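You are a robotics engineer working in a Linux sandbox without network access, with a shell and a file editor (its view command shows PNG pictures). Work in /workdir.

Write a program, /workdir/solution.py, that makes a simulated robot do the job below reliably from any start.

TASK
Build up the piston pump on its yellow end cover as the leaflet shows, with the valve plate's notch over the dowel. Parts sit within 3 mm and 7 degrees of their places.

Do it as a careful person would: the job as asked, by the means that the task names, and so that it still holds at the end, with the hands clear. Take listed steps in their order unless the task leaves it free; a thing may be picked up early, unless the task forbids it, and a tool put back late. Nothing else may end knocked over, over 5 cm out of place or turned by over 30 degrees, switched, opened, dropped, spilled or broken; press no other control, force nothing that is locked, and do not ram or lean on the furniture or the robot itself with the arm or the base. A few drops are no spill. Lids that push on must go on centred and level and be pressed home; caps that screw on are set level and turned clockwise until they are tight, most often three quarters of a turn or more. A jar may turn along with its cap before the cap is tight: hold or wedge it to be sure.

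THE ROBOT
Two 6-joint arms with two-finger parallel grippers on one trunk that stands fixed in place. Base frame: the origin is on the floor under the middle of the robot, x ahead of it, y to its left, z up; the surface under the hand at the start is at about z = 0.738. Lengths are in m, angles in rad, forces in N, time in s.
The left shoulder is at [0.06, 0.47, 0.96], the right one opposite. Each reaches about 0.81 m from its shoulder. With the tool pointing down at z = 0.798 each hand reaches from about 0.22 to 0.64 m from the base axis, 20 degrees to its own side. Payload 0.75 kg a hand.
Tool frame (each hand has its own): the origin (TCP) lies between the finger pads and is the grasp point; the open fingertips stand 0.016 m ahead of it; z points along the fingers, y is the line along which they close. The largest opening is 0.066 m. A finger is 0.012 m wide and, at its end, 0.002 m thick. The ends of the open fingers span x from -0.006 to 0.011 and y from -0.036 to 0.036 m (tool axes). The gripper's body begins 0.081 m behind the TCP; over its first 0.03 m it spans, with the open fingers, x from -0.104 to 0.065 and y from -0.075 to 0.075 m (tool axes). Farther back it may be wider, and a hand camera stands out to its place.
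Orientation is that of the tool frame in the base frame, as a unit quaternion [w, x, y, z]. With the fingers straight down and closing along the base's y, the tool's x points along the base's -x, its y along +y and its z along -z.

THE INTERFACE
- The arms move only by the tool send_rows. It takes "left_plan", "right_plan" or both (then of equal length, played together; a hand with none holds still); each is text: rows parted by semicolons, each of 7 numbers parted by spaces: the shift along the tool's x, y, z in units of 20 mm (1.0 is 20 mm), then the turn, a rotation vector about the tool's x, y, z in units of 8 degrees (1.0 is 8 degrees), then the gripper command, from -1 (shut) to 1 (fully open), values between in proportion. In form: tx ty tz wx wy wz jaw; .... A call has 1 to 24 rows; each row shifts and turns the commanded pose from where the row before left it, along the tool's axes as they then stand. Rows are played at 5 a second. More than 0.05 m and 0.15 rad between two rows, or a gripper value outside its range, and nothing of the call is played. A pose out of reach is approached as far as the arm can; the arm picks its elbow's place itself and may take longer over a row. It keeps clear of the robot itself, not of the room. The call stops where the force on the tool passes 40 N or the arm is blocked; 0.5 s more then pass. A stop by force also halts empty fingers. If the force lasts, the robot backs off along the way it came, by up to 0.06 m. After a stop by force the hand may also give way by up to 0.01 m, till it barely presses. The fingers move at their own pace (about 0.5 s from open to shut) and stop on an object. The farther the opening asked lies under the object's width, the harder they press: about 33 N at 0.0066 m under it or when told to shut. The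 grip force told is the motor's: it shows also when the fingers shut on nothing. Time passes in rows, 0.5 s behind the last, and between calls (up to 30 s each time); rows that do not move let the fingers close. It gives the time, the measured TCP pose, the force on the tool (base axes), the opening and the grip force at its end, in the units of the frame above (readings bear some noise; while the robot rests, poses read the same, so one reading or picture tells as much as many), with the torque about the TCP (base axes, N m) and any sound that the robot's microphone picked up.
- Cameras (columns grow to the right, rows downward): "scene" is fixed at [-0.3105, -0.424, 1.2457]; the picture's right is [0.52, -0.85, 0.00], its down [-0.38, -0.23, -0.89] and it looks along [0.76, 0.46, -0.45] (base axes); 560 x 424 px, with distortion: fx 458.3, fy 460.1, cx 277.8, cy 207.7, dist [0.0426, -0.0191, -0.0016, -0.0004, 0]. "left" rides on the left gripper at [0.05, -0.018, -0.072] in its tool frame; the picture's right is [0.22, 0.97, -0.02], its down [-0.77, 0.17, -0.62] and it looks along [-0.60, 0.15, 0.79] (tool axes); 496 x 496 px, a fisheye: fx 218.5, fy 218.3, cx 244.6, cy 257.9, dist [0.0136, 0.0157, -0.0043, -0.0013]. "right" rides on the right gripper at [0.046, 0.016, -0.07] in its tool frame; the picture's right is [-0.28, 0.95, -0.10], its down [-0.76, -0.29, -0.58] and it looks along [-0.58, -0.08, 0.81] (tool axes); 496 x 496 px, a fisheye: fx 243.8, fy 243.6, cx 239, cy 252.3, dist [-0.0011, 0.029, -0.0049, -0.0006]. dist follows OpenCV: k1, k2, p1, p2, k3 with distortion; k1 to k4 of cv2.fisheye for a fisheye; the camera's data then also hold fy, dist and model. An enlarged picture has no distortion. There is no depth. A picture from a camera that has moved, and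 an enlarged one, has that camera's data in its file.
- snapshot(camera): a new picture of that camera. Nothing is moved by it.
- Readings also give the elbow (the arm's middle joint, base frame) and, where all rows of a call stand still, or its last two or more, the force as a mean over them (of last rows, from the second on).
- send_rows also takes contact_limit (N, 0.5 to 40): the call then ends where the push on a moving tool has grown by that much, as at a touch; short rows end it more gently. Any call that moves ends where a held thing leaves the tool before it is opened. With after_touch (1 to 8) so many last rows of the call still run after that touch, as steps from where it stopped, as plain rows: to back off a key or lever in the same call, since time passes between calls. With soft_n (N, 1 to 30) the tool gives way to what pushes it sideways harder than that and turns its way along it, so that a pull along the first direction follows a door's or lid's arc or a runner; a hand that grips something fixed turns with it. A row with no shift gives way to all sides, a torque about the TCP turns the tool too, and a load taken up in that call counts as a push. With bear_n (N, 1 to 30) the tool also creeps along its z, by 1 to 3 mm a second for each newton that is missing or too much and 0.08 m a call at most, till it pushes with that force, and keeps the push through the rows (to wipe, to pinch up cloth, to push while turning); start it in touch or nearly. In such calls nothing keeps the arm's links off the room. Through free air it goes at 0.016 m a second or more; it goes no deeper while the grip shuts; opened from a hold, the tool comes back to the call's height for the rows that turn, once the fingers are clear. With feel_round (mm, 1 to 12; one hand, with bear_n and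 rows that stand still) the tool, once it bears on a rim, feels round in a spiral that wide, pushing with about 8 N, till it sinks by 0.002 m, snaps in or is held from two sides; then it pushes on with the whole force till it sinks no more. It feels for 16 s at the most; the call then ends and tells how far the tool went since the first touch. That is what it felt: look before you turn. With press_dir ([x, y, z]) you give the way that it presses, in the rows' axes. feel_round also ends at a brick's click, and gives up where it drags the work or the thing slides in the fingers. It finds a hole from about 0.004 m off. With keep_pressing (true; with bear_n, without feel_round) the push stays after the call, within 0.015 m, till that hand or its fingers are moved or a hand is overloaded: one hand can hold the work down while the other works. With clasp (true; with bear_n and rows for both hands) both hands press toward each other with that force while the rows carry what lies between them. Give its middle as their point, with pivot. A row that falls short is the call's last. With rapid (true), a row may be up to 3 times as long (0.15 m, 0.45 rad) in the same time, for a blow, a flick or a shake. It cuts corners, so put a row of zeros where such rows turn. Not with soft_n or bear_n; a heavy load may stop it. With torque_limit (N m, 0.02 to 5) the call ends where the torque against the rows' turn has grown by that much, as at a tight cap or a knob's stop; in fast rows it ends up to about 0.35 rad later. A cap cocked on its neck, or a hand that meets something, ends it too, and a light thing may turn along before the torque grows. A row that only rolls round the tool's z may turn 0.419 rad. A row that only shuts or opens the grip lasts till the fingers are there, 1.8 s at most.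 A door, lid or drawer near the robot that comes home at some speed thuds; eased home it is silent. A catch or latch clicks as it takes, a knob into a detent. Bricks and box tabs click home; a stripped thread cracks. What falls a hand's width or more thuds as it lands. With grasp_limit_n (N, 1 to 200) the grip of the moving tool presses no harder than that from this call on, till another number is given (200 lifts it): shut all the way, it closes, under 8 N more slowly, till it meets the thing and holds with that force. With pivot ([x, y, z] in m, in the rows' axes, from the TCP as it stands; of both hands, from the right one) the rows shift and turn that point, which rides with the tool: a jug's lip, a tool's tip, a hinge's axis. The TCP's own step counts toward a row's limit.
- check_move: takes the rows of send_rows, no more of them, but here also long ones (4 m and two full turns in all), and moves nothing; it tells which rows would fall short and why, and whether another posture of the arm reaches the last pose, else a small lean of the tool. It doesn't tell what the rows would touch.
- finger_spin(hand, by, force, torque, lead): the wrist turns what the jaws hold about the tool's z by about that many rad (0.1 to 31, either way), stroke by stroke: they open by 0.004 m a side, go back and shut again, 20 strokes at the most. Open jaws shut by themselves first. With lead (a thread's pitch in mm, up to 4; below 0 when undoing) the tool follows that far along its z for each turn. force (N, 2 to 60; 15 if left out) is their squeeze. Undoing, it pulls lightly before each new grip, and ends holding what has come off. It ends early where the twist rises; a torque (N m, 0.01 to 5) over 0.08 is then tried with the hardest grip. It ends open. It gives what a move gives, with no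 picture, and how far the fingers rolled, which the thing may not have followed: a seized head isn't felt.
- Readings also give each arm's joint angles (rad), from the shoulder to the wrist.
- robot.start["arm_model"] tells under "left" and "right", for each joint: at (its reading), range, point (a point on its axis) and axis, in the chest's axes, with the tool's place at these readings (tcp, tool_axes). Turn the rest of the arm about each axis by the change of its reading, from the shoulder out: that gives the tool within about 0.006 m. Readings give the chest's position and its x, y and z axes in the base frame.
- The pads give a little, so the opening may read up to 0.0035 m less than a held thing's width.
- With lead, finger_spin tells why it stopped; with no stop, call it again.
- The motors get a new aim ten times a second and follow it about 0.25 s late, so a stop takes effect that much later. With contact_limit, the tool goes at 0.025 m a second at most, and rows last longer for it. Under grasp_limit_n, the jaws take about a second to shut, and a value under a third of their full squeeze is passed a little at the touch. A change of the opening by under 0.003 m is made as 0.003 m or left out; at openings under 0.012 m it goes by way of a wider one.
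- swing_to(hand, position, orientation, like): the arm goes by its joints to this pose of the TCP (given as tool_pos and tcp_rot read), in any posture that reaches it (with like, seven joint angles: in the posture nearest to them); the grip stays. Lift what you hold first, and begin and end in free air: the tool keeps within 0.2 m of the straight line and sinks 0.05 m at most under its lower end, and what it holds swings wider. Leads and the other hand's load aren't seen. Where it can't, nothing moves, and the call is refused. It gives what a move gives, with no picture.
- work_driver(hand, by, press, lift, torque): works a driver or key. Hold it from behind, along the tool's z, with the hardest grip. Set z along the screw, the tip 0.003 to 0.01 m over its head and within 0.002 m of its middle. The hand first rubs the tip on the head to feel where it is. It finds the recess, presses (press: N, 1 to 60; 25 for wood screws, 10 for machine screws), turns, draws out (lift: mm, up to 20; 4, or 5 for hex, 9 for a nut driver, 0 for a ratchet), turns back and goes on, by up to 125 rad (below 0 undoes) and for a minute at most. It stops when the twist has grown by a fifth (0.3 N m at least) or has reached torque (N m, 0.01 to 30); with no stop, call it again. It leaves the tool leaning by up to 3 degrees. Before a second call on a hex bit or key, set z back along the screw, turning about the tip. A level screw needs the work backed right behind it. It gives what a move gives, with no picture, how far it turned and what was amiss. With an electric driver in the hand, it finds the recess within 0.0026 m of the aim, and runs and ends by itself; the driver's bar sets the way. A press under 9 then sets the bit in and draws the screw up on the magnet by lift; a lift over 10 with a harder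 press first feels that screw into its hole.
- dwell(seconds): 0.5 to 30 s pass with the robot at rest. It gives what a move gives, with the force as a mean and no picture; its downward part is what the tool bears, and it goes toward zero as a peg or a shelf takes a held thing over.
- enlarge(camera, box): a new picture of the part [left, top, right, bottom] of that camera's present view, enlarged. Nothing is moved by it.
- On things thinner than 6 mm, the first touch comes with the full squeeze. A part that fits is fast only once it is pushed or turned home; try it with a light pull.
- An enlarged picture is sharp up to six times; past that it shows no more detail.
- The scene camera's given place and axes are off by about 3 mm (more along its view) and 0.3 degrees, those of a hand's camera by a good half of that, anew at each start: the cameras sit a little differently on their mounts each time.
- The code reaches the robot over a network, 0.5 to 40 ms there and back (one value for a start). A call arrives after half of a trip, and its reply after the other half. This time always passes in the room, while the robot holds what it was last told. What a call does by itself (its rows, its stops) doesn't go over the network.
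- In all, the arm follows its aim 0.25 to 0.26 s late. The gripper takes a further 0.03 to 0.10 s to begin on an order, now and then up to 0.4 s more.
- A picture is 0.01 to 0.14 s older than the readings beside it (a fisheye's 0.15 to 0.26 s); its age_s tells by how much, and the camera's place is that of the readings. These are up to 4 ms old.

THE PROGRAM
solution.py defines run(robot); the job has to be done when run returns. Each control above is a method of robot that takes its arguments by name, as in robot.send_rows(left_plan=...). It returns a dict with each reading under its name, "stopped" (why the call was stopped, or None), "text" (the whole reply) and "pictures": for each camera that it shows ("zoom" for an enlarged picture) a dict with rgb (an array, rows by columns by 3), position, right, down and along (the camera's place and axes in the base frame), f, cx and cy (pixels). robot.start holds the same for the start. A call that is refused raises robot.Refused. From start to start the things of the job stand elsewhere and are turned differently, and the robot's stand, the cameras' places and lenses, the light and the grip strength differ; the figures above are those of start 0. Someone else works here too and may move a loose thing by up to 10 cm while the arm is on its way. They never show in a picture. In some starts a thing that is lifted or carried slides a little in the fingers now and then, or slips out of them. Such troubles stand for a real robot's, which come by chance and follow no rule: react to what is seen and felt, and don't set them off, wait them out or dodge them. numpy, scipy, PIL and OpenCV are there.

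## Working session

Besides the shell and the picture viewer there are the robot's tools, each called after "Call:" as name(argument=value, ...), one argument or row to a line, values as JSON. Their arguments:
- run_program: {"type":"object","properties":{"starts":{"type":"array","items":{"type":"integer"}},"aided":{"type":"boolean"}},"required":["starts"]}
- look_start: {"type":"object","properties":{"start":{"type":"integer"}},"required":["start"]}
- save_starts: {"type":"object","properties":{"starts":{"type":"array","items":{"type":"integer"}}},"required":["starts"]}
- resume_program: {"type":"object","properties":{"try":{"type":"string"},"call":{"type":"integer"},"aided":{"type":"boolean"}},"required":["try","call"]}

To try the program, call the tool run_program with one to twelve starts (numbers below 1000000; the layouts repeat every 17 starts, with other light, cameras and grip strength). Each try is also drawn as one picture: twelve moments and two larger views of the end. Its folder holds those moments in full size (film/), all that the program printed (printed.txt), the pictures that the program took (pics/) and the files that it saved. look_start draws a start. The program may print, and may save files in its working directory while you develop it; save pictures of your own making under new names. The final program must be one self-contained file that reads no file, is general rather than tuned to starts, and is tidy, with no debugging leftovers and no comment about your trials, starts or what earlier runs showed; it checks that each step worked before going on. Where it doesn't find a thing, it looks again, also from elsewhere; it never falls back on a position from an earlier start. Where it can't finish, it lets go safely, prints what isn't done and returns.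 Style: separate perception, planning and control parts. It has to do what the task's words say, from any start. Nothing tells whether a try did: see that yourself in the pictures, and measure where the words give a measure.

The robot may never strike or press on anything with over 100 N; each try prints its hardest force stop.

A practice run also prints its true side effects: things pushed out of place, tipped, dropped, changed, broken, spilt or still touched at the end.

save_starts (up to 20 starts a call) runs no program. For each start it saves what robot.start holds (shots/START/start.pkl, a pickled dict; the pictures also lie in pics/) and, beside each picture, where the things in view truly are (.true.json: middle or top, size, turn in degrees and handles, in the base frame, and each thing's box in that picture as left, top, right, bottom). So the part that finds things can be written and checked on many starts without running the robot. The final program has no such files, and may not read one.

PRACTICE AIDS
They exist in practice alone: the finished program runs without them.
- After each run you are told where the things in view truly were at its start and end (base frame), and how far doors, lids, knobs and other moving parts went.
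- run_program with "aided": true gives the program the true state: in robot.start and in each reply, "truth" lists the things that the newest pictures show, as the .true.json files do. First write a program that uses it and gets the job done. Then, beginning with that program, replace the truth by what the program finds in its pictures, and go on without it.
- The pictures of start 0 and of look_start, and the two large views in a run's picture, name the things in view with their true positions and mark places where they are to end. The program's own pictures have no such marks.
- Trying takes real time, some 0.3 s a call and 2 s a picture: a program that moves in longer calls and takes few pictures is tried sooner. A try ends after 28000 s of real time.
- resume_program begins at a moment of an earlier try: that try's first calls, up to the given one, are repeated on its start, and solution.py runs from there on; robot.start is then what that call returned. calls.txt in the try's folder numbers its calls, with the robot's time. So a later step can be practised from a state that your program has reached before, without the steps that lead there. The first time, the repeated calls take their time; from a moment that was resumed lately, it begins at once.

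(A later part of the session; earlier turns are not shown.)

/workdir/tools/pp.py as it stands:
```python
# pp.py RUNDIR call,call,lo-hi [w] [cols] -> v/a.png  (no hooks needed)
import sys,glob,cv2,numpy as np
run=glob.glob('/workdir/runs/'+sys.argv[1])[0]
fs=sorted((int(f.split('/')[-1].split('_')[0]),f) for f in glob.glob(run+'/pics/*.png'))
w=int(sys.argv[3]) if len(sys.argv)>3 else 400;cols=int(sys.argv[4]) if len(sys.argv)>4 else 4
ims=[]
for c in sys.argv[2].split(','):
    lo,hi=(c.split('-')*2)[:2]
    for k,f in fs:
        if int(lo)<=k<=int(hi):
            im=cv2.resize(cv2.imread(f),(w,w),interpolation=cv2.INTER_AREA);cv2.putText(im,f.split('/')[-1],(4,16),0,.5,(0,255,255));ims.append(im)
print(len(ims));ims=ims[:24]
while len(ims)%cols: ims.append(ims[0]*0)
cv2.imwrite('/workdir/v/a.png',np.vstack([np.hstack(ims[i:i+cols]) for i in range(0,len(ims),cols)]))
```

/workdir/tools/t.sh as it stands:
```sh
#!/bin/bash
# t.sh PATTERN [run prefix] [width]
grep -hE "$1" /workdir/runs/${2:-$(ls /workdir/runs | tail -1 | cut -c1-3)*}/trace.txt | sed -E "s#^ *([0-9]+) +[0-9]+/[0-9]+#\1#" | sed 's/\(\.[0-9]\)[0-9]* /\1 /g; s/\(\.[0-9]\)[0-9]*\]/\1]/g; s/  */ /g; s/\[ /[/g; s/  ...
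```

```bash
cd /workdir && cat src/40_bench.py
```

```text
# ------------------------------------------------------------------------------------------------
# Perception: what stands on the bench
# ------------------------------------------------------------------------------------------------

PROFILE_FIT, GOOD_FIT, SURE_FIT, CERTAIN_FIT = 0.33, 0.5, 0.6, 0.72
FAINT_MATCH, LIKELY_MATCH = 0.3, 0.42


@dataclass(eq=False)
class Thing:
    kind: Kind
    pose: np.ndarray
    level: float = None     # height of its top over the table, if it stands upright on something known
    fitted: bool = False
    mark: Landmark = None

    @property
    def top(self):
        return self.pose[:3, 3]

    @property
    def on_pedestal(self):
        return abs((self.level or 0) - self.kind.height - BOARD_SIZE[2] - ON_PEDESTAL) < MM

    @property
    def solid(self):
        if self.kind is COVER:
            return Solid(self.pose, COVER.height, half=(0.064, 0.056))
        return Solid(self.pose, self.kind.height, self.kind.radius)


class Bench:
    """The robot's knowledge of the parts, kept up to date by looking at them."""

    def __init__(self, calibration):
        self.calibration = calibration
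        self.chart = Chart()
        self.things = []
        self.last_seen = {}
        self.fixtures = []
        self.standing_hand = []

    def all(self, kind, fitted=None):
        return [t for t in self.things if t.kind is kind and fitted in (None, t.fitted)]

    def lacks(self, kind):
        return len(self.all(kind)) < ORDER.count(kind)

    def lose(self, thing):
        """Notes that a thing is no longer where it was."""
        self.things.remove(thing)
        self.last_seen[thing.kind] = thing.top

    def lost_near(self, kind, place):
        return self.lacks(kind) and kind in self.last_seen and norm((self.last_seen[kind] - place)[:2]) < 0.04

    def solids(self, without=None):
        table = Solid(upright(self.calibration.table * UP), 0.2, 2.0)
        return [table, *self.fixtures, *self.standing_hand, *(t.solid for t in self.things if t is not without)]

    def heights_round(self, thing, place):
        """The heights of all that would be under a part at that place, or close beside it."""
        solids = [*self.fixtures[:2], *(t.solid for t in self.things if t is not thing)]
        return [self.calibration.table, *(s.pose[2, 3] for s in solids if s.aside(place) < thing.kind.radius + 6 * MM)]

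    def bedded(self, profile, pose):
        """The pose in which a slender part lies there, on what is under its middle or under its ends."""
        solids = [self.solids()[0], *self.fixtures[:2], self.all(COVER)[0].solid]
        tip, middle, top = (max(s.pose[2, 3] for s in solids if s.aside(apply(pose, (x * profile.radius, 0, 0))) < 0)
                            for x in (-0.9, 0, 0.9))
        tip, top = (middle, middle) if middle >= max(tip, top) else (tip, top)
        slope = profile.slope + np.arcsin((top - tip) / (2 * profile.radius))
        return make_pose(rot_z(np.arctan2(pose[1, 0], pose[0, 0])) @ rot_y(-slope),
                         [*pose[:2, 3], (tip + top) / 2 + profile.height])

    def view(self, arm, kind, pose, reach):
        """An enlarged view of a part near a pose, with the held part and taller neighbours masked."""
        view = arm.zoom(pose, kind.radius + reach, kind.relief)
        if view:
            to_camera = inverse(self.calibration.camera(view.stance))
            mirrored = 1.5 * MM if kind is SPRING else 0.0
            for thing in self.things:
                top = arm.tool @ arm.hold if thing is arm.held else thing.pose
                above = top[2, 3] - pose[2, 3]
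                if above > 3 * MM and thing.kind is not COVER and level_distance(top, pose) < 0.15:
                    view.hide_cylinder(to_camera @ top, thing.kind.radius + mirrored, min(thing.kind.height, above))
        return view

    def measure(self, arm, kind, pose, reach, yaws=None, lifts=(0.0,), tilt=LEVEL):
        """A good fit of a part near that pose, or None."""
        view = self.view(arm, kind, pose, reach)
        if view is None:
            return None
        guess = inverse(self.calibration.camera(view.stance)) @ pose
        fit = locate(view, kind, guess, reach, all_yaws(kind, 4 * DEG) if yaws is None else yaws, lifts, tilt)
        return fit if fit and fit.quality > GOOD_FIT else None

    def pose_of(self, fit, guess=None, spread=None):
        """A fit's pose in the base frame, blended with a guess if one is given."""
        camera = self.calibration.camera(fit.stance)
        return camera @ (fit.pose if guess is None else fit.blend(inverse(camera) @ guess, spread))

    def level_of(self, thing, fit):
        """How badly a fit agrees with the likeliest support at its place, and the top's height on that one."""
        kind, table, place = thing.kind, self.calibration.table, self.pose_of(fit)[:3, 3]
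        feet = [(0.0, max((kind.radius - 3 * MM - solid.aside(place) for solid in self.fixtures[:2]), default=0))]
        for solid, berth in zip(self.fixtures, (ON_PEDESTAL, IN_RACK)):
            feet += [(solid.height + rise, solid.aside(place)) for rise in {0, berth * (kind.berth == berth)}]
        feet += [(other.top[2] - table, 0) for other in self.things
                 if other.kind.wide and other is not thing and other.solid.aside(place) < 0]
        doubt = (0.0032 + 0.12 * MM / kind.radius) * norm(fit.pose[:3, 3]) + 0.2 * MM
        return min((np.hypot((table + foot + kind.height - place[2]) / doubt, np.clip(conflict / (4 * MM), 0, 3)),
                    foot + kind.height) for foot, conflict in feet)

    def record(self, thing, fit, stays=1.2 * MM):
        """Takes in a fit of an upright thing; farther off than `stays`, it has been moved."""
        seen, mark = self.pose_of(fit), thing.mark
        spread = spread_of(0.05, 0.3 * MM, 0.15 * DEG, 0.2)
        guess = upright([*seen[:2, 3], self.calibration.table + thing.level], yaw_of(seen))
        seen = self.pose_of(fit, guess, spread) if stays < 0.01 else seen
        if (mark is None or abs(mark.level - thing.level) > MM or level_distance(seen, mark.pose) > stays
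                or abs(wrap(yaw_of(seen) - mark.state[3])) * thing.kind.radius > stays):
            thing.mark = Landmark(np.append(seen[:3, 3], yaw_of(seen)), thing.level)
        self.calibration.add(fit, thing.mark)
        thing.pose = self.pose_of(fit, thing.mark.pose, spread)

    def record_loose(self, thing, fit):
        """Takes in a fit of a loose thing, which may lie askew or on something unknown."""
        disagreement, thing.level = self.level_of(thing, fit)
        if disagreement > 4 or tilt_of(self.pose_of(fit)) > 3 * DEG:
            thing.pose, thing.level, thing.mark = self.pose_of(fit), None, None
        else:
            self.record(thing, fit, stays=4 * MM)

    def observe(self, arm, thing, reach=8 * MM):
        """Looks at a thing again; tells whether it is there."""
        kind, before = thing.kind, thing.pose
        if kind.slender and lies(before):
            return self.observe_lying(arm, thing)
        fit = self.measure(arm, kind, before, reach) if thing.level else None
        if not thing.fitted and (fit is None or fit.quality < CERTAIN_FIT):
            other = self.measure(arm, kind, before, reach, lifts=(-8 * MM, 0, 8 * MM),
                                 tilt=ASKEW if kind.wide else LEVEL)
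            if fit is None or other and other.quality > fit.quality + 0.15:
                fit = other
        if fit:
            (self.record if thing.fitted else self.record_loose)(thing, fit)
        if kind is COVER and level_distance(thing.pose, before) > 2 * MM:
            self.carry([part for part in self.things if part.fitted and part is not thing], before, thing.pose)
        return fit is not None

    def observe_lying(self, arm, thing):
        """Looks at a slender part that has fallen over; tells whether it is there."""
        profile, reach = PROFILES[thing.kind], 0.012
        place = self.bedded(profile, thing.pose @ inverse(profile.to_part))
        if (view := self.view(arm, profile, place, reach)) is None:
            return False
        camera = self.calibration.camera(view.stance)
        guess = inverse(camera) @ place
        fit = locate(view, profile, guess, reach, np.arange(-24, 25, 2) * DEG, (0.0,), 2 * DEG)
        if fit is None or fit.quality < PROFILE_FIT:
            return False
        score, pose = right_way_round(view, profile, fit.blend(guess, spread_of(0.05, 0.1 * MM, 0.1 * DEG, 0.5)))
        thing.pose = camera @ pose @ profile.to_part
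        return score > 0.75

    def observe_rotor(self, arm):
        """Looks at the fitted retainer together with the pistons in it; tells whether it is there."""
        retainer, count = self.all(RETAINER)[0], len(self.all(PISTON, fitted=True))
        guess = shifted(retainer.pose, (PISTON.seated - RETAINER.seated) * UP)
        yaws = np.arange(-24, 25, 3) * DEG
        fit = (self.measure(arm, ROTORS[count], guess, 6 * MM, yaws)
               or self.measure(arm, ROTORS[count], guess, 0.014, yaws, tilt=ASKEW))
        if fit:
            seen = self.pose_of(fit, guess, spread_of(0.05, 0.3 * MM, 0.15 * DEG, 0.5))
            self.set_rotor(upright([*seen[:2, 3], retainer.top[2]], yaw_of(seen)))
        return fit is not None

    def set_rotor(self, pose):
        """Gives the fitted retainer a new pose; the pistons in it go along."""
        retainer = self.all(RETAINER)[0]
        self.carry([retainer, *self.all(PISTON, fitted=True)], retainer.pose, pose)

    @staticmethod
    def carry(things, before, after):
        """Lets upright things go along with the motion from one upright pose to another."""
        for thing in things:
            pose = after @ inverse(before) @ thing.pose
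            thing.pose, thing.mark = upright(pose[:3, 3], yaw_of(pose)), None

    def find_over(self, arm, thing, seat, highest):
        """Looks for a part on its seat and up to that far straight over it; tells whether it is there."""
        before = thing.pose
        for tilt in (LEVEL, ASKEW) if thing.kind.wide else (LEVEL,):
            for height in np.arange(0, highest + 4 * MM, 7 * MM):
                thing.pose = shifted(seat, height * UP)
                fit = self.measure(arm, thing.kind, thing.pose, 4 * MM + height / 20, lifts=(0, 3.5 * MM), tilt=tilt)
                if fit:
                    thing.pose = self.pose_of(fit, upright(thing.top, yaw_of(self.pose_of(fit))),
                                              spread_of(0.8 * MM + height / 15, 0.02, tilt, 0.5))
                    return True
        thing.pose = before
        return False

    def observe_held(self, arm):
        """Measures how the held part sits in the fingers; tells whether it was seen."""
        kind, mount = arm.held.kind, self.calibration.mount(arm.hand)
        top_shows = (inverse(arm.hold) @ mount)[2, 3] > 0.03
        if not top_shows or (view := arm.zoom(arm.tool @ arm.hold, kind.radius + 7 * MM, kind.relief)) is None:
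            return False
        yaws = np.arange(-20, 21, 4) * DEG if kind.symmetry else [0.0]
        for slides in np.array([(0, -4), (-8, -12), (4, -16)]) * MM:
            fit = locate(view, kind, inverse(mount) @ arm.hold, 7 * MM, yaws, slides,
                         (0.3 if kind.slender else 4) * DEG)
            if fit and fit.quality > GOOD_FIT:
                arm.hold = mount @ fit.pose
                return True
        return False

    def observe_swing(self, arm, watcher):
        """Measures from the side, with the other hand's camera, how a piston has swung in the fingers."""
        axis, head = arm.hold[:3, 2], arm.hold[:3, 3]
        hanging = (arm.tool @ make_pose(rot_y(np.arctan2(-axis[2], axis[0])), head)
                   @ upright((-HELD_PISTON.radius, 0, 0)))
        view = watcher.zoom(hanging @ upright(0.012 * UP), HELD_PISTON.radius + 6 * MM, 0.024)
        fit = view and locate_swung(view, inverse(self.calibration.camera(view.stance)) @ hanging)
        if fit and fit.quality > GOOD_FIT:
            turn = np.cross(axis, (inverse(arm.tool) @ self.pose_of(fit))[:3, 0])
            arm.hold = to_pose(np.append(head, turn)) @ make_pose(arm.hold[:3, :3])

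    def survey(self, arm):
        """A plain picture, which also goes into the chart."""
        view = arm.snapshot()
        self.chart.add(view, self.calibration.camera(view.stance), self.calibration.table)
        return view

    def scan(self, arm, kinds, least_match):
        """Adds the parts of those kinds that are under the hand's camera and are not yet known."""
        view = self.survey(arm)
        to_camera = inverse(self.calibration.camera(view.stance))
        for kind in kinds:
            for thing in self.things if kind not in self.last_seen else []:
                view.hide_cylinder(to_camera @ thing.pose, thing.kind.radius + MM, thing.kind.height)
            self._scan_standing(arm, view, kind, least_match)
            if kind.slender and self.lacks(kind) and (kind in self.last_seen or least_match < LIKELY_MATCH):
                self._scan_lying(arm, view, kind)

    def _candidates(self, view, kind, feet):
        camera, table = self.calibration.camera(view.stance), self.calibration.table
        planes = [inverse(camera) @ upright([*camera[:2, 3], table + foot + kind.height]) for foot in feet]
        return [each for plane in planes for each in candidates(view, kind, plane, 0.7 * (camera[2, 3] - table), 24)]

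    def _is_new(self, camera, point):
        """Whether the line of sight to a point passes clear of the tops of all known things."""
        ray = point - camera[:3, 3]
        return min(norm(np.cross(thing.top - point, ray)) for thing in self.things) > 0.012 * norm(ray)

    def _scan_standing(self, arm, view, kind, least_match):
        camera, tried, misses = self.calibration.camera(view.stance), [], 0
        for score, pose in sorted(self._candidates(view, kind, (3 * MM, 22 * MM)), key=lambda each: -each[0]):
            if score < least_match or misses == 7 or not self.lacks(kind):
                break
            place = camera @ pose
            sight = np.linspace(place[:3, 3] + 0.015 * UP, camera[:3, 3], 30)
            if (all(norm(np.cross(pose[:3, 3], ray)) > kind.radius for ray in tried)
                    and self._is_new(camera, place[:3, 3])
                    and view.shows(apply(pose, cylinder_points(kind.radius, 0, 1))).mean() > 0.8
                    and all(solid.distances(sight).min() > 0 for solid in self.solids())):
                tried.append(pose[:3, 3] / norm(pose[:3, 3]))
                misses += not self.identify(arm, kind, place)

    def _scan_lying(self, arm, view, kind):
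        camera, profile, found = self.calibration.camera(view.stance), PROFILES[kind], []
        for match, pose in self._candidates(view, profile, (0.0, COVER.height)):
            score, pose = right_way_round(view, profile, pose)
            found.append((match * score, Thing(kind, camera @ pose @ profile.to_part)))
        for score, thing in sorted(found, key=lambda each: -each[0])[:8]:
            if score > 0.19 and self.lacks(kind) and self._is_new(camera, thing.top) and self.observe_lying(arm, thing):
                self.things.append(thing)

    def identify(self, arm, kind, place):
        """Looks closely whether a part of that kind is near a pose, and adds it if so."""
        fallen = kind.wide and kind in self.last_seen
        lifts = self.calibration.table + np.array([0, 8, 17, 30]) * MM + kind.height - place[2, 3]
        fit = self.measure(arm, kind, place, 5 * MM, lifts=lifts, tilt=ASKEW if fallen else LEVEL)
        thing = Thing(kind, place)
        if fit and fit.quality > SURE_FIT and (self.level_of(thing, fit)[0] < 2.6
                                               or fallen and fit.quality > CERTAIN_FIT):
            self.things.append(thing)
            self.record_loose(thing, fit)
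        return thing in self.things
```

```bash
cd /workdir && cat src/70_scout.py src/38_chart.py
```

```text
# ------------------------------------------------------------------------------------------------
# The job
# ------------------------------------------------------------------------------------------------

class Scout:
    """Carries the hands' cameras over the bench to find things."""

    FIRST_ROUND = [(0.37, 0.12), (0.36, 0.35), (0.58, 0.37), (0.57, 0.14)]
    SECOND_ROUND = [(0.28, 0.23), (0.47, 0.25), (0.47, 0.48), (0.68, 0.27), (0.6, 0.03), (0.3, 0.03), (0.28, 0.45)]

    def __init__(self, bench, mover):
        self.bench, self.mover, self.calibration = bench, mover, bench.calibration

    def sight_cover(self, arm, guess, reach):
        """A view and a good fit of the cover, as seen by a hand that may be some degrees off."""
        view = self.bench.view(arm, COVER, guess, reach)
        fit = view and locate(view, COVER, inverse(self.calibration.camera(view.stance)) @ guess, reach,
                              all_yaws(COVER, 4 * DEG), (-0.014, 0.0, 0.014), 4 * DEG)
        return (view, fit) if fit and fit.quality > GOOD_FIT else (None, None)

    def find_cover(self):
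        for place in ((0.43, 0.02), (0.43, -0.04), (0.38, 0.2), (0.38, -0.2), (0.52, 0.12), (0.52, -0.12)):
            arm = self.mover.nearest_arm(place)
            self.mover.look_from(arm, place, 0.33, lean=22 * DEG)
            plane = upright([*arm.camera[:2, 3], self.calibration.table + COVER.height])
            for _, pose in candidates(arm.snapshot(), COVER, inverse(arm.camera) @ plane, 0.25, 4):
                _, fit = self.sight_cover(arm, arm.camera @ pose, 0.015)
                if fit:
                    cover = Thing(COVER, self.bench.pose_of(fit), COVER.height, fitted=True)
                    self.bench.record(cover, fit, stays=0.06)
                    return cover
        raise Hopeless("the end cover is nowhere to be seen")

    def calibrate(self, cover):
        """Looks at the cover from several sides with each hand, and finds its dowel."""
        dowel = []
        for arm in self.mover.arms.values():
            seen = 0
            for height, spin, lean in ((0.3, 0.3, 35), (0.25, 1.3, 15), (0.23, 2.6, 5),
                                       (0.23, 0.9, 40), (0.2, 0.3, 30)):
                self.mover.look_from(arm, cover.top, height if seen else 0.3, spin, lean * DEG)
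                reach = 0.025 if seen else 0.06
                view, fit = self.sight_cover(arm, cover.pose, reach)
                if fit:
                    self.bench.record(cover, fit, stays=reach)
                    dowel.append(dowel_scores(view, fit.pose))
                    seen += 1
            if seen < 3:
                raise Failed("the end cover cannot be made out")
        cover.pose = cover.pose @ upright((0, 0, 0), np.nanmedian(dowel, axis=0).argmax() * TURN / 4)

    def check_cover(self):
        """Looks whether the pump still stands in its place, and finds it again if not."""
        cover, *parts = [thing for thing in self.bench.things if thing.fitted]
        for arm in reversed(self.mover.arms.values()):
            self.mover.look_from(arm, cover.top, 0.27)
            if self.bench.observe(arm, cover):
                return
        found = self.find_cover().pose
        turn = wrap(yaw_of(found) - yaw_of(cover.pose), TURN / 4)
        self.bench.carry([cover, *parts], cover.pose, with_yaw(found, yaw_of(cover.pose) + turn))
        if not parts:
            self.calibrate(cover)

    def missing(self):
        return [kind for kind in MOST_DISTINCT_FIRST if self.bench.lacks(kind)]

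    def survey(self):
        """Finds the cover if need be, and the fixtures and all loose parts anew."""
        bench = self.bench
        if not bench.things:
            cover = self.find_cover()
            self.calibrate(cover)
            bench.things.append(cover)
        bench.chart = Chart()
        for place in self.both_sides(self.FIRST_ROUND[::-1], "right"):
            self.mover.look_from(self.mover.nearest_arm(place), place, 0.31, lean=20 * DEG)
            bench.survey(self.mover.nearest_arm(place))
        bench.things = [thing for thing in bench.things if thing.fitted]
        bench.fixtures = bench.chart.fixtures(self.calibration.table, bench.things[0].solid)
        self.search()

    @staticmethod
    def both_sides(places, first):
        return [(x, -y * SIDE[hand]) for hand in (first, OTHER[first]) for x, y in places]

    def comb(self, places, height, least_match=LIKELY_MATCH):
        """Looks down from one place after the other for as long as a part is missing."""
        for place in places:
            if self.missing():
                self.mover.look_from(self.mover.nearest_arm(place), place, height, lean=10 * DEG)
                self.bench.scan(self.mover.nearest_arm(place), self.missing(), least_match)

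    def search(self):
        """Looks for the missing parts, first where they were lost and then all over the bench."""
        for kind, place in self.bench.last_seen.items():
            if self.bench.lacks(kind):
                outward = direction(self.mover.nearest_arm(place).chain.bearing(place))
                self.comb([place + step * outward for step in (-0.03, -0.13, 0.08)], 0.26 + kind.height / 2)
        self.comb(self.both_sides(self.FIRST_ROUND, "left"), 0.3)
        self.comb([fixture.pose[:3, 3] for fixture in self.bench.fixtures[1::-1]], 0.35, FAINT_MATCH)
        self.comb(self.both_sides(self.SECOND_ROUND, "left"), 0.28, FAINT_MATCH)
        self.comb(self.both_sides(np.add(self.FIRST_ROUND, 0.05), "right"), 0.36, FAINT_MATCH)


# ------------------------------------------------------------------------------------------------
# Perception: the bare table and the fixtures on it
# ------------------------------------------------------------------------------------------------

class Chart:
    """A map of where the table's own colour has been seen."""

    STEP, HALF, MIDDLE = 4 * MM, 0.68, np.array([0.55, 0.0])

    def __init__(self):
        count = int(round(self.HALF / self.STEP))
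        self.places = (np.dstack(np.indices((2 * count + 1,) * 2)[::-1]) - count) * self.STEP + self.MIDDLE
        self.unlikeness = np.full(self.places.shape[:2], np.nan)

    def add(self, view, camera, table):
        """Takes in a view, taking the table's colour from the greener of the places known to be bare."""
        image, clear = view.flatten(inverse(camera) @ upright([*self.MIDDLE, table]), self.HALF, self.STEP)
        red, green, blue = np.log(image + 10).transpose(2, 0, 1)
        colours = np.dstack([red - green, blue - green, 0.1 * (red + green + blue)])
        distance = norm(self.places - camera[:2, 3], axis=2)
        bare = self.cover < 0
        below = colours[(clear > 0) & (distance < 0.28) & (bare if bare.any() else True)]
        if len(below) < 300:
            return
        table_colour = np.median(below[below[:, 0] <= np.percentile(below[:, 0], 75 if bare.any() else 40)], axis=0)
        seen = (clear > 0) & (distance < 1.9 * (camera[2, 3] - table))
        self.unlikeness = np.fmin(self.unlikeness, np.where(seen, norm(colours - table_colour, axis=2), np.nan))

    @property
    def cover(self):
        """1 where something hides the table or it ends, -1 where it is bare, 0 where it was not seen."""
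        return np.nan_to_num(np.clip((self.unlikeness - 0.13) / 0.06, -1, 1)).astype(np.float32)

    def rectangle(self, size, taken):
        """The footprint of that size which stands out best, apart from the solids already taken."""
        cover = self.cover
        for solid in taken:
            points = np.insert(self.places.reshape(-1, 2), 2, solid.pose[2, 3], axis=1)
            cover[solid.distances(points).reshape(cover.shape) < 0.012] = -0.5
        half, border = np.array(size[:2]) / 2, 0.024
        reach = int((norm(half) + border) / self.STEP)
        cells = (np.dstack(np.indices((2 * reach + 1,) * 2)[::-1]) - reach) * self.STEP
        cover = np.pad(cover, reach)
        options = []
        for yaw in np.arange(-90, 90, 2.5) * DEG:
            outside = (abs(cells @ rot_z(yaw)[:2, :2]) - half).max(axis=2)
            template = (-np.sign(outside) * (abs(outside) < border)).astype(np.float32)
            _, score, _, (column, row) = cv2.minMaxLoc(cv2.matchTemplate(cover, template, cv2.TM_CCORR))
            options.append((score, upright([*self.places[row, column], 0], yaw)))
        return max(options, key=lambda option: option[0])[1]

    def fixtures(self, table, cover):
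        """The parts board, the rack and the leaflet, which leans away from the end cover."""
        solids = []
        for size in (BOARD_SIZE, RACK_SIZE):
            pose = shifted(self.rectangle(size, [cover, *solids]), (table + size[2]) * UP)
            solids.append(Solid(pose, size[2], half=(size[0] / 2, size[1] / 2)))
        stand = shifted(self.rectangle(LEAFLET_STAND, [cover, *solids]), table * UP)
        if apply(inverse(stand), cover.pose[:3, 3])[0] > 0:
            stand = stand @ upright((0, 0, 0), np.pi)
        sheet = (stand @ make_pose(rot_y(-LEAFLET_SLOPE), (-LEAFLET_STAND[0] / 2, 0, 0))
                 @ upright((LEAFLET_HEIGHT / 2, 0, 0)))
        return [*solids, Solid(sheet, 0.12, 4 * MM, (LEAFLET_HEIGHT / 2, LEAFLET_STAND[1] / 2))]

    def open_places(self, room):
        """Places on a coarse grid with at least that much bare table all round."""
        distance = cv2.distanceTransform((self.cover < 0).astype(np.uint8), cv2.DIST_L2, 5) * self.STEP
        return self.places[::5, ::5][distance[::5, ::5] > room]
```

```bash
cd /workdir; ls v exp | head -60; cat src/30_views.py
```

```text
exp:
ba.py
dim.py
e1.py
e2.py
e3.py
edg.py
em.py
em2.py
em3.py
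errfit.py
fr.py
fr2.py
fr3.py
ft.py
init.py
kin.py
mos.py
plat.py
prop.py
src_040
wit.py

v:
a.png
b.png


# ------------------------------------------------------------------------------------------------
# Perception: pictures and edge fitting
# ------------------------------------------------------------------------------------------------

LEVEL, ASKEW = 0.5 * DEG, 9 * DEG


def sample(image, pixels):
    """Bilinear samples of an image at a 2-D array of pixel positions; zero outside."""
    return cv2.remap(image, pixels.astype(np.float32), None, cv2.INTER_LINEAR)


def camera_pose(picture):
    u, _, v = np.linalg.svd(np.array([picture["right"], picture["down"], picture["along"]]).T)
    return make_pose(u @ v, picture["position"])


class Lens:
    """Maps points in a camera's frame to pixels."""

    FIELD = 1.08    # the usable angle from the axis
    WIDEST = 1.7    # the same for an enlarged picture, as a tangent

    def __init__(self, picture):
        self.focal = np.array([picture["f"], picture.get("fy", picture["f"])])
        self.centre = np.array([picture["cx"], picture["cy"]]) - 0.5
        self.fisheye = picture["dist"] if picture.get("model") == "fisheye" else None
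        self.size = picture["rgb"].shape[0]

    def project(self, points):
        points = np.asarray(points)
        if self.fisheye is None:
            scale = 1 / np.maximum(points[..., 2], MM)
        else:
            radius = np.hypot(points[..., 0], points[..., 1]) + 1e-12
            angle = np.minimum(np.arctan2(radius, points[..., 2]), 1.6)
            scale = angle * np.polyval([*self.fisheye[::-1], 1], angle**2) / radius
        return points[..., :2] * scale[..., None] * self.focal + self.centre

    def box_round(self, points):
        """The box to enlarge, so that the undistorted picture shows the points and is still sharp."""
        flat = np.clip(points[:, :2] / np.maximum(points[:, 2:], MM), -self.WIDEST, self.WIDEST)
        half = max(np.ptp(flat, axis=0).max() / 2, self.size / 12 / self.focal[0])
        middle = np.clip((flat.min(0) + flat.max(0)) / 2, half - self.WIDEST, self.WIDEST - half)
        corners = [[*(middle + half * np.array(side)), 1] for side in itertools.product((-1, 1), repeat=2)]
        inner = np.sort(self.project(corners), axis=0)[1:3]
        return [int(round(value)) for value in np.clip(inner, 0, self.size - 1).ravel()]


@dataclass
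class Stance:
    """How an arm stood when it took a picture."""

    hand: str
    joints: np.ndarray
    load: float


class View:
    """A hand camera's picture, with a mask of the pixels where nothing is known to hide a plane."""

    def __init__(self, picture, stance, mount, opening, plane):
        self.rgb = np.asarray(picture["rgb"], np.uint8)
        self.lens = Lens(picture)
        self.stance = stance
        self.plane = plane
        self.clear = np.zeros(self.rgb.shape[:2], np.uint8)
        self.clear[3:-3, 3:-3] = 1
        if self.lens.fisheye is not None:
            rows, columns = np.indices(self.clear.shape)
            radius = np.hypot(columns - self.lens.centre[0], rows - self.lens.centre[1])
            self.clear[radius > Lens.FIELD * self.lens.focal[0]] = 0
        for side in (-1, 1):
            sections = [apply(inverse(mount), finger_section(back, opening, side))
                        for back in np.linspace(-0.001, 0.075, 13)]
            for near, far in zip(sections, sections[1:]):
                self.hide(np.vstack([near, far]), margin=0.008)

    def hide(self, points, margin=0.003):
        """Masks a convex body, given by points in the camera's frame, with a margin in rad."""
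        heights = apply(inverse(self.plane), points)[:, 2:]
        if heights.max() > 1.5 * MM:
            pixels = self.lens.project(points - np.minimum(heights, 0) * self.plane[:3, 2])
            hull = cv2.convexHull(np.clip(pixels, -2e4, 2e4).astype(np.int32))
            cv2.fillConvexPoly(self.clear, hull, 0)
            cv2.polylines(self.clear, [hull], True, 0, int(2 * margin * self.lens.focal[0]) + 1)

    def hide_cylinder(self, top, radius, height):
        self.hide(apply(top, cylinder_points(radius, height)))

    def shows(self, points):
        return sample(self.clear, self.lens.project(points)[None])[0] > 0

    def blueness(self):
        """A view of how blue each pixel is, in which shadows and highlights have no edges."""
        _, green, blue = cv2.split(cv2.GaussianBlur(self.rgb.astype(np.float32), (0, 0), 0.7) + 15)
        view = copy(self)
        view.rgb = cv2.merge([100 * np.log(blue / green)] * 3)
        return view

    def flatten(self, plane, half, step):
        """The picture and its mask, drawn onto a square of the plane (a pose in the camera's frame)."""
        count = int(round(half / step))
        ticks = np.arange(-count, count + 1) * step
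        points = (plane[:3, 3] + ticks[None, :, None] * plane[:3, 0]
                  + ticks[:, None, None] * plane[:3, 1])
        pixels = self.lens.project(points)
        image = self.rgb.astype(np.float32)
        shrink = step * self.lens.focal[0] / norm(plane[:3, 3])
        if shrink > 1.3:
            image = cv2.GaussianBlur(image, (0, 0), 0.4 * shrink)
        return sample(image, pixels), sample(self.clear, pixels)


def gradients(image, blur):
    smooth = cv2.GaussianBlur(image.astype(np.float32), (0, 0), blur)
    return cv2.Scharr(smooth, -1, 1, 0) / 32, cv2.Scharr(smooth, -1, 0, 1) / 32


def edge_field(image, clear):
    """Each pixel's edge direction as a doubled angle, of length one where the edge is distinct."""
    gx, gy = gradients(image, 0.6)
    add = np.ones((1, 3), np.float32)
    xx, yy, xy = (cv2.transform(product, add) for product in (gx * gx, gy * gy, gx * gy))
    weight = clear / (xx + yy + 40)
    return cv2.merge([(xx - yy) * weight, 2 * xy * weight])


def edge_template(kind, yaw, eye, step):
    """The edge field that a part would leave on the plane of its top, seen from the eye."""
    turned = kind.edges_from(eye @ rot_z(yaw))[:, :3] @ rot_z(yaw).T
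    flat = eye[:2] + (turned[:, :2] - eye[:2]) * (eye[2] / (eye[2] - turned[:, 2:]))
    angle = 2 * (np.arctan2(kind.edges[:, 4], kind.edges[:, 3]) + yaw) + np.pi
    reach = int(kind.radius / step) + 3
    cells = np.clip(np.round(flat / step).astype(int) + reach, 0, 2 * reach)
    template = np.zeros((2 * reach + 1, 2 * reach + 1, 2), np.float32)
    np.add.at(template, (cells[:, 1], cells[:, 0]), np.column_stack([np.cos(angle), np.sin(angle)]))
    return cv2.GaussianBlur(template, (0, 0), 0.6) / len(angle)


def match_scores(field, kind, yaws, eye, step):
    """For each cell of an edge field, how well the part fits there and at which of the yaws."""
    templates = [edge_template(kind, yaw, eye, step) for yaw in yaws]
    reach = len(templates[0]) // 2
    padded = cv2.copyMakeBorder(field, reach, reach, reach, reach, cv2.BORDER_CONSTANT)
    scores = np.array([cv2.matchTemplate(padded, t, cv2.TM_CCORR) for t in templates])
    return scores.max(0), np.asarray(yaws)[scores.argmax(0)]


def peaks(scores, count, spacing):
    """The best cells (row, column) of a score map, no two nearer than the spacing."""
    scores = scores.copy()
    for _ in range(count):
        row, column = np.unravel_index(scores.argmax(), scores.shape)
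        yield row, column
        cv2.circle(scores, (int(column), int(row)), int(spacing), -1, -1)


def all_yaws(kind, spacing):
    if not kind.symmetry:
        return [0.0]
    period = TURN / kind.symmetry
    return wrap(np.linspace(0, period, int(np.ceil(period / spacing)), endpoint=False), period)


def search(view, kind, guess, reach, yaws):
    """The likeliest pose of a part in the plane of the guess, within that reach of it."""
    step = kind.radius / 28
    field = edge_field(*view.flatten(guess, kind.radius + reach, step))
    scores, best_yaw = match_scores(field, kind, yaws, inverse(guess)[:3, 3], step)
    offsets = (np.dstack(np.indices(scores.shape)[::-1]) - len(scores) // 2) * step
    scores[norm(offsets, axis=2) > reach] = -1
    cell = np.unravel_index(scores.argmax(), scores.shape)
    return guess @ upright([*offsets[cell], 0], best_yaw[cell])


def candidates(view, kind, plane, half, count):
    """Scores and poses of the places in a square of a plane that look most like a part's top."""
    step = max(kind.radius / 24, norm(plane[:3, 3]) / 300)
    image, clear = view.flatten(plane, half + kind.radius, step)
    scores, yaws = match_scores(edge_field(image, clear), kind, all_yaws(kind, (20 if kind is VALVE else 7) * DEG),
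                                inverse(plane)[:3, 3], step)
    face = cylinder_points((kind.radius + kind.hole) / 2, 0, 1)[:, :2] / step
    for row, column in peaks(scores, count, kind.radius / step):
        own, around = np.median(sample(image, np.array([face, 3 * face]) + [column, row]), axis=1)
        hollow = not kind.hole and own.sum() < 0.4 * around.sum()
        offset = (np.array([column, row]) - len(scores) // 2) * step
        if kind.tint * (own[0] - own[2]) >= 0 and not hollow and norm(offset) < half:
            yield scores[row, column], plane @ upright([*offset, 0], yaws[row, column])


@dataclass
class Fit:
    """A part's pose in a camera's frame.

    The edges' misfit after a small motion in the part's own axes is weights @ motion + misfit.
    """

    pose: np.ndarray
    weights: np.ndarray
    misfit: np.ndarray
    quality: float
    stance: Stance

    def residual(self, pose):
        return self.weights @ to_motion(inverse(self.pose) @ pose) + self.misfit

    def blend(self, guess, spread):
        """The pose that agrees best with the edges and with a guess of that spread."""
        rows = np.vstack([self.weights, np.diag(1 / np.asarray(spread))])
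        wanted = np.concatenate([-self.residual(guess), np.zeros(6)])
        return guess @ to_pose(np.linalg.lstsq(rows, wanted, rcond=None)[0])


def spread_of(level, height, tilt, yaw):
    return np.array([level, level, height, tilt, tilt, yaw])


def project_edges(lens, edges, pose):
    """Pixels and normals of edge samples, and their shift along these per motion of the part."""
    points, tangents = apply(pose, edges[:, :3]), edges[:, 3:6] @ pose[:3, :3].T
    flat = points[:, :2] / points[:, 2:]
    along = (tangents[:, :2] - flat * tangents[:, 2:]) * lens.focal
    normals = along[:, ::-1] * [1, -1] / norm(along, axis=1, keepdims=True)
    scaled = normals * lens.focal
    slope = (np.column_stack([scaled, -(scaled * flat).sum(1)]) / points[:, 2:]) @ pose[:3, :3]
    return lens.project(points), normals, np.hstack([slope, np.cross(edges[:, :3], slope)])


def find_edges(slopes, pixels, normals, polarity, reach):
    """For each sample, the distance to the best edge along its normal, and whether there is one."""
    steps = np.arange(-np.ceil(reach.max()) - 1, np.ceil(reach.max()) + 1.1, 0.5)
    probes = pixels[:, None] + steps[None, :, None] * normals[:, None]
    gx, gy = (sample(slope, probes) for slope in slopes)
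    across = gx * normals[:, None, :1] + gy * normals[:, None, 1:]
    strength = norm(across, axis=2)
    usable = ((strength**2 > 0.8 * (gx**2 + gy**2).sum(2)) & (strength > 1.8)
              & (across.sum(2) * polarity[:, None] >= 0) & (abs(steps) <= reach))
    crest = (strength >= np.roll(strength, 1, 1)) & (strength > np.roll(strength, -1, 1))
    score = usable * crest * np.sqrt(strength) * np.exp(-0.7 * (steps / reach)**2)
    best, rows = np.clip(score.argmax(1), 2, len(steps) - 3), np.arange(len(pixels))
    before, at, after = (strength[rows, best + i] for i in (-2, 0, 2))
    fine = np.clip(0.5 * (before - after) / np.minimum(before - 2 * at + after, -1e-3), -0.7, 0.7)
    return steps[best] + fine, score.max(1) > 0


def fit_edges(view, kind, guess, spread):
    """Refines a part's pose in an enlarged picture; None if too little of it shows."""
    slopes = gradients(view.rgb, 0.8)
    pixel = norm(guess[:3, 3]) / view.lens.focal[0]
    tolerance = max(1.0, 0.16 * MM / pixel)
    widest = max((0.3 * MM + kind.radius / 18) / pixel, 2 * tolerance)
    pose = guess
    for reach in np.geomspace(widest, 2 * tolerance, 7):
        edges = kind.edges_from(inverse(pose)[:3, 3])
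        shown = view.shows(apply(pose, edges[:, :3]))
        if shown.mean() < 0.25:
            return None
        edges = edges[shown]
        pixels, normals, jacobian = project_edges(view.lens, edges, pose)
        bevel = np.cross(edges[:, 3:6], UP) * edges[:, 8:] - abs(edges[:, 8:]) * UP
        half = (jacobian[:, :3] * bevel).sum(1) / 2
        across, found = find_edges(slopes, pixels + half[:, None] * normals, normals, edges[:, 6],
                                   reach + abs(half[:, None]))
        motion, drift = np.zeros(6), to_motion(inverse(guess) @ pose)
        for _ in range(4):
            offset = across - abs(half) * np.sign(across - jacobian @ motion)
            weight = found / (1 + (4 * (offset - jacobian @ motion) / reach)**2) / tolerance**2
            information = (jacobian.T * weight) @ jacobian
            motion = np.linalg.solve(information + np.diag(spread**-2.0),
                                     jacobian.T @ (weight * offset) - drift / spread**2)
        pose = pose @ to_pose(motion)
    rest = offset - jacobian @ motion
    good = found & (abs(rest) < tolerance + kind.radius / 250 / pixel)
    shares = [good[kind.groups[shown] == group].mean() for group in range(len(kind.curves))
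              if (kind.groups[shown] == group).sum() >= 6]
    values, axes = np.linalg.eigh(information + 1e-6 * np.eye(6))
    weights = (axes * np.sqrt(values)).T
    misfit = -np.linalg.solve(weights.T, jacobian.T @ (weight * rest))
    # An edge seen a little too wide or narrow all round reads as a change of distance.
    blur = weights[:, :3] @ inverse(pose)[:3, 3] * (0.03 * MM + 0.15 * pixel) / kind.radius
    soften = np.linalg.inv(np.linalg.cholesky(np.eye(6) + np.outer(blur, blur)))
    quality = (good.mean() + min(shares, default=0)) / 2 * min(1.0, 0.6 + shown.mean())
    return Fit(pose, soften @ weights, soften @ misfit, quality, view.stance)


def best_fit(fits):
    return max(filter(None, fits), key=lambda fit: fit.quality, default=None)


def locate(view, kind, guess, reach, yaws, lifts, tilt):
    """The best fit of a part near a guess, or None.

    It is tried at each of the lifts along the line of sight and, if it may lie askew, tipped to all sides.
    """
    spread, eye = spread_of(3 * MM, 5 * MM, tilt, 0.1), inverse(guess)[:3, 3]
    view = view.blueness() if kind is SPRING else view
    tips = [np.zeros(3), *(tilt * direction(sixth * TURN / 6) for sixth in range(6) if tilt >= ASKEW)]
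    starts = [guess @ to_pose([*(lift * eye / eye[2]), *tip]) for lift in lifts for tip in tips]
    return best_fit(fit_edges(view, kind, search(view, kind, start, reach, yaws), spread) for start in starts)


def locate_swung(view, hanging):
    """The best fit of a held piston that may have swung about y through its head, or None."""
    head, spread = upright((HELD_PISTON.radius, 0, 0)), np.array([1.2 * MM] * 3 + [0.1 * DEG, 3 * DEG, 2 * DEG])
    guesses = [hanging @ head @ make_pose(rot_y(swing) @ rot_z(lean)) @ inverse(head)
               for swing in np.arange(-24, 25, 3) * DEG for lean in np.array([-3, 0, 3]) * DEG]
    return best_fit(fit_edges(view, HELD_PISTON, guess, spread) for guess in guesses)


def band_score(view, profile, pose):
    """How well the brass or the splines of a part that is seen from the side show where they should."""
    along, across = np.arange(-profile.radius / MM + 2, profile.radius / MM + 12), np.arange(-3.6, 3.7, 0.3)
    points = np.array([[(x, y, 0) for x in along] for y in across]) * MM
    eye = inverse(pose)[:3, 3] * [0, 1, 1]
    pixels = view.lens.project(apply(pose, points + 0.8 * profile.height * eye / norm(eye)))
    strip = np.log(sample(view.rgb, pixels) + 15.0)
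    grooves = cv2.morphologyEx(strip.mean(2), cv2.MORPH_BLACKHAT, np.ones((7, 1), np.uint8))
    seen = (8 * grooves if profile.splined else strip[..., 0] - strip[..., 2]).mean(0)
    spread = np.cov(seen, np.searchsorted(profile.bands, along) % 2)
    return spread[0, 1] / np.sqrt((spread[0, 0] + 0.1**2) * spread[1, 1])


def right_way_round(view, profile, pose):
    """The band score and the pose of a lying part, turned end for end if that agrees better."""
    return max(((band_score(view, profile, each), each) for each in (pose, pose @ upright((0, 0, 0), np.pi))),
               key=lambda option: option[0])


def dowel_scores(view, cover):
    """How sharply something stands out at each of the four places where the dowel may be."""
    scores = np.full(4, np.nan)
    for quarter in range(4):
        plane = cover @ upright(rot_z(quarter * TURN / 4) @ DOWEL)
        image, clear = view.flatten(plane, 5 * MM, 0.4 * MM)
        if clear.all():
            grey = np.log(image.mean(2) + 30)
            detail = cv2.GaussianBlur(grey, (0, 0), 0.8) - cv2.GaussianBlur(grey, (0, 0), 2.0)
            scores[quarter] = abs(detail[6:-6, 6:-6]).mean()
    return scores
```

```bash
cd /workdir; ls runs | head -5; ls runs/001*/pics | head -30; ls pics | head; cat src/65_mover.py; python3 tools/pp.py 069_start260 270-345 300 6
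```

```text
002_start0
003_start0
004_start0
004_start13
004_start4


class Mover:
    """Takes one arm at a time to places over the bench, while the other waits at its own side."""

    def __init__(self, robot, bench, planner):
        self.bench, self.planner = bench, planner
        self.arms = {hand: Arm(robot, hand, bench.calibration) for hand in SIDE}
        self.parked = set()
        for hand, arm in self.arms.items():
            arm.partner = self.arms[OTHER[hand]]

    def _go(self, arm, goal, speed=1.0):
        points = hand_points(arm.opening)
        if arm.held:
            kind = arm.held.kind
            points = np.vstack([points, apply(arm.hold, cylinder_points(kind.radius, kind.height, 3))])
        for leg in self.planner.route(arm.hand, arm.tool, goal, points, self.bench.solids(arm.held)):
            arm.follow(leg, speed)

    def _viewpoint(self, arm, place, height, spin, lean):
        eye = np.array([*place[:2], self.bench.calibration.table + height])
        tool = self.planner.viewpoint(arm.hand, eye, self.bench.solids(), -spin * SIDE[arm.hand], lean)
        if tool is None:
            raise Failed("there is no place to look from")
        return tool

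    def park(self, arm):
        if arm.hand not in self.parked:
            self._go(arm, self._viewpoint(arm, [0.40, -0.42 * SIDE[arm.hand]], 0.33, 0.35, 30 * DEG))
            self.parked.add(arm.hand)

    def travel(self, arm, goal, speed=1.0):
        self.park(self.arms[OTHER[arm.hand]])
        self.parked.discard(arm.hand)
        self._go(arm, goal, speed)

    def look_from(self, arm, place, height, spin=0.35, lean=25 * DEG):
        """Brings the empty hand's camera over a place, that high over the table."""
        self.travel(arm, self._viewpoint(arm, place, height, spin, lean))
        arm.set_opening(FULL_OPENING)
        arm.settle()

    def nearest_arm(self, place):
        return self.arms["left" if place[1] > 0 else "right"]
14ls: cannot access 'runs/001*/pics': No such file or directory
```

View /workdir/v/a.png

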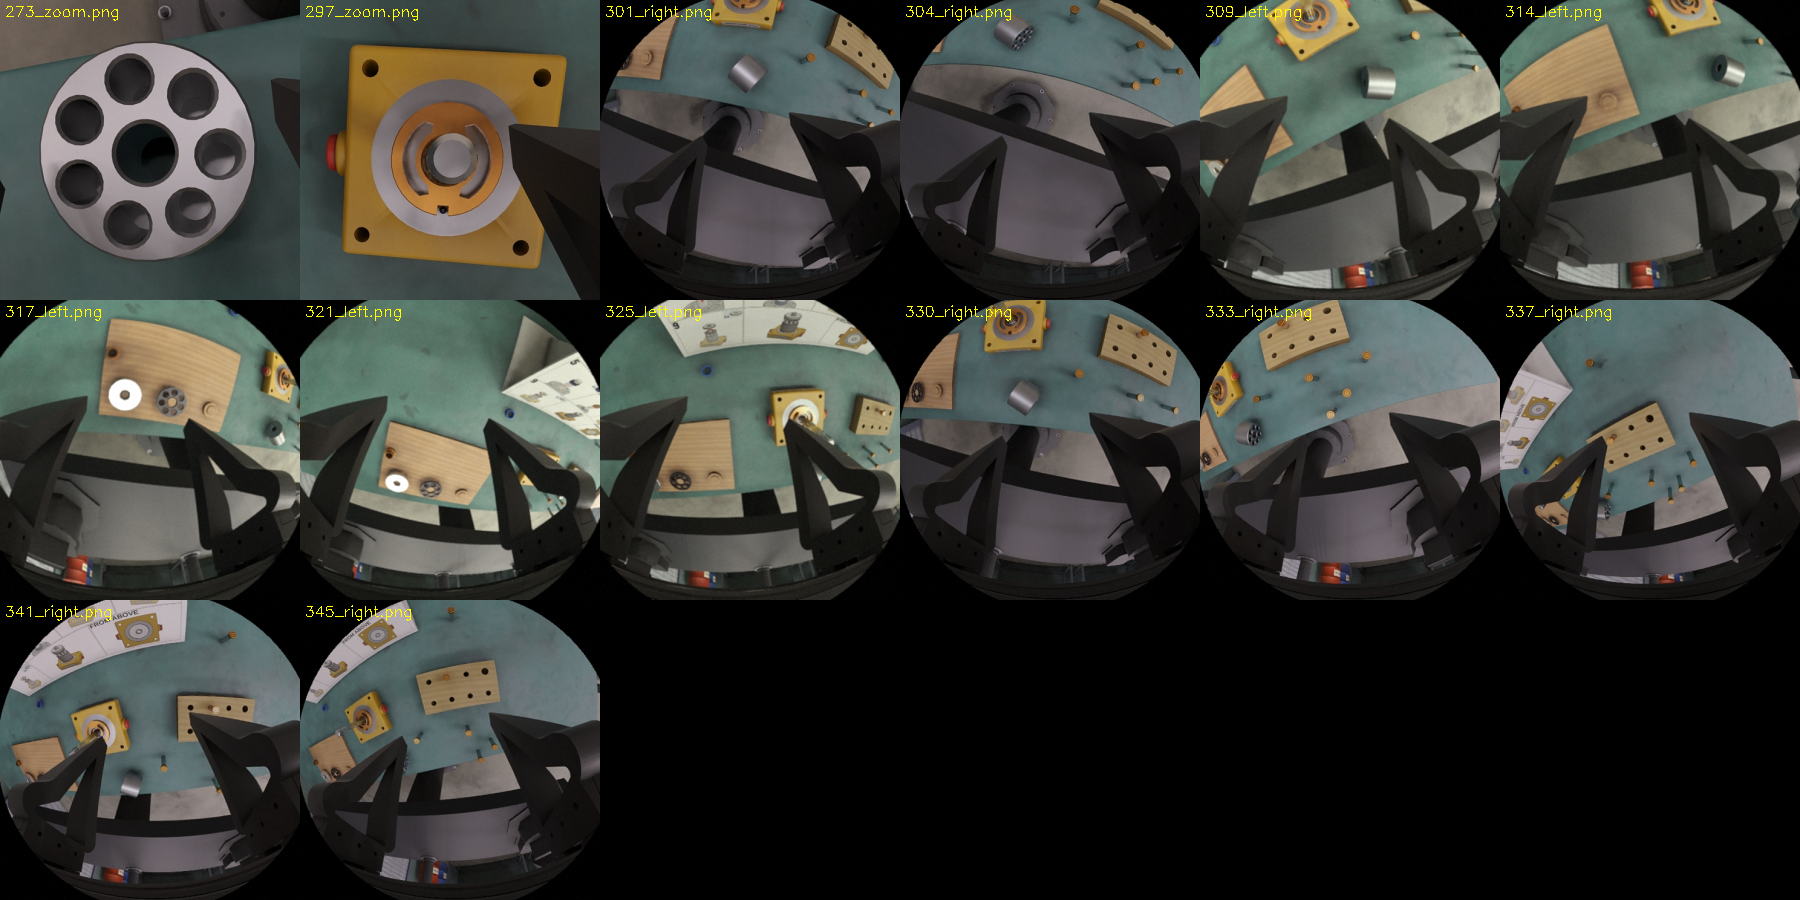

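```bash
cd /workdir && tools/t.sh "fit . valve|TROUBLE" 054_start176 | head -24; python3 tools/pp.py 054_start176 195-300 360 5; ls runs/002_start0/pics runs/003_start0/pics | grep png | head -20
```

```text
82 fit l valve plate q1.0 [-0.1 -0.8 -4.8] [-0.3 0.2 -1.7]
173 fit l valve plate q0.8 [0.2 0.3 -0.6] [-0.0 0.0 0.0]
176 fit l valve plate q0.8 [-0.0 -0.0 0.4] [0.0 0.0 -0.0]
188 TROUBLE stopped in row 11 (left hand): the held thing left the tool; the commanded pose is now the measured one
203 fit l valve plate q0.9 [0.3 -0.8 -3.5] [-3.5 -4.2 -6.5]
206 fit l valve plate q1.0 [-0.7 0.5 0.3] [2.9 4.7 -0.3]
211 fit l valve plate q0.8 [0.5 0.0 0.1] [-0.0 0.0 0.0]
230 fit l valve plate q0.8 [-1.5 0.5 -0.4] [0.0 -0.3 0.0]
234 fit l valve plate q0.7 [-0.0 -0.0 -0.0] [0.0 0.3 -0.0]
265 fit l valve plate q0.9 [-0.2 0.1 0.2] [-2.5 -6.0 0.2]
288 fit l valve plate q0.9 [0.2 0.4 -0.0] [-0.0 0.3 -0.5]
988 TROUBLE stopped in row 4 (right hand): the held thing left the tool; the commanded pose is now the measured one
1243 TROUBLE stopped in row 1 (right hand): the held thing left the tool; the commanded pose is now the measured one
11
000_left.png
000_right.png
000_scene.png
001_zoom.png
002_zoom.png
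003_zoom.png
004_zoom.png
005_zoom.png
006_zoom.png
007_zoom.png
008_zoom.png
009_zoom.png
010_zoom.png
000_left.png
000_right.png
000_scene.png
063_left.png
064_zoom.png
065_zoom.png
```

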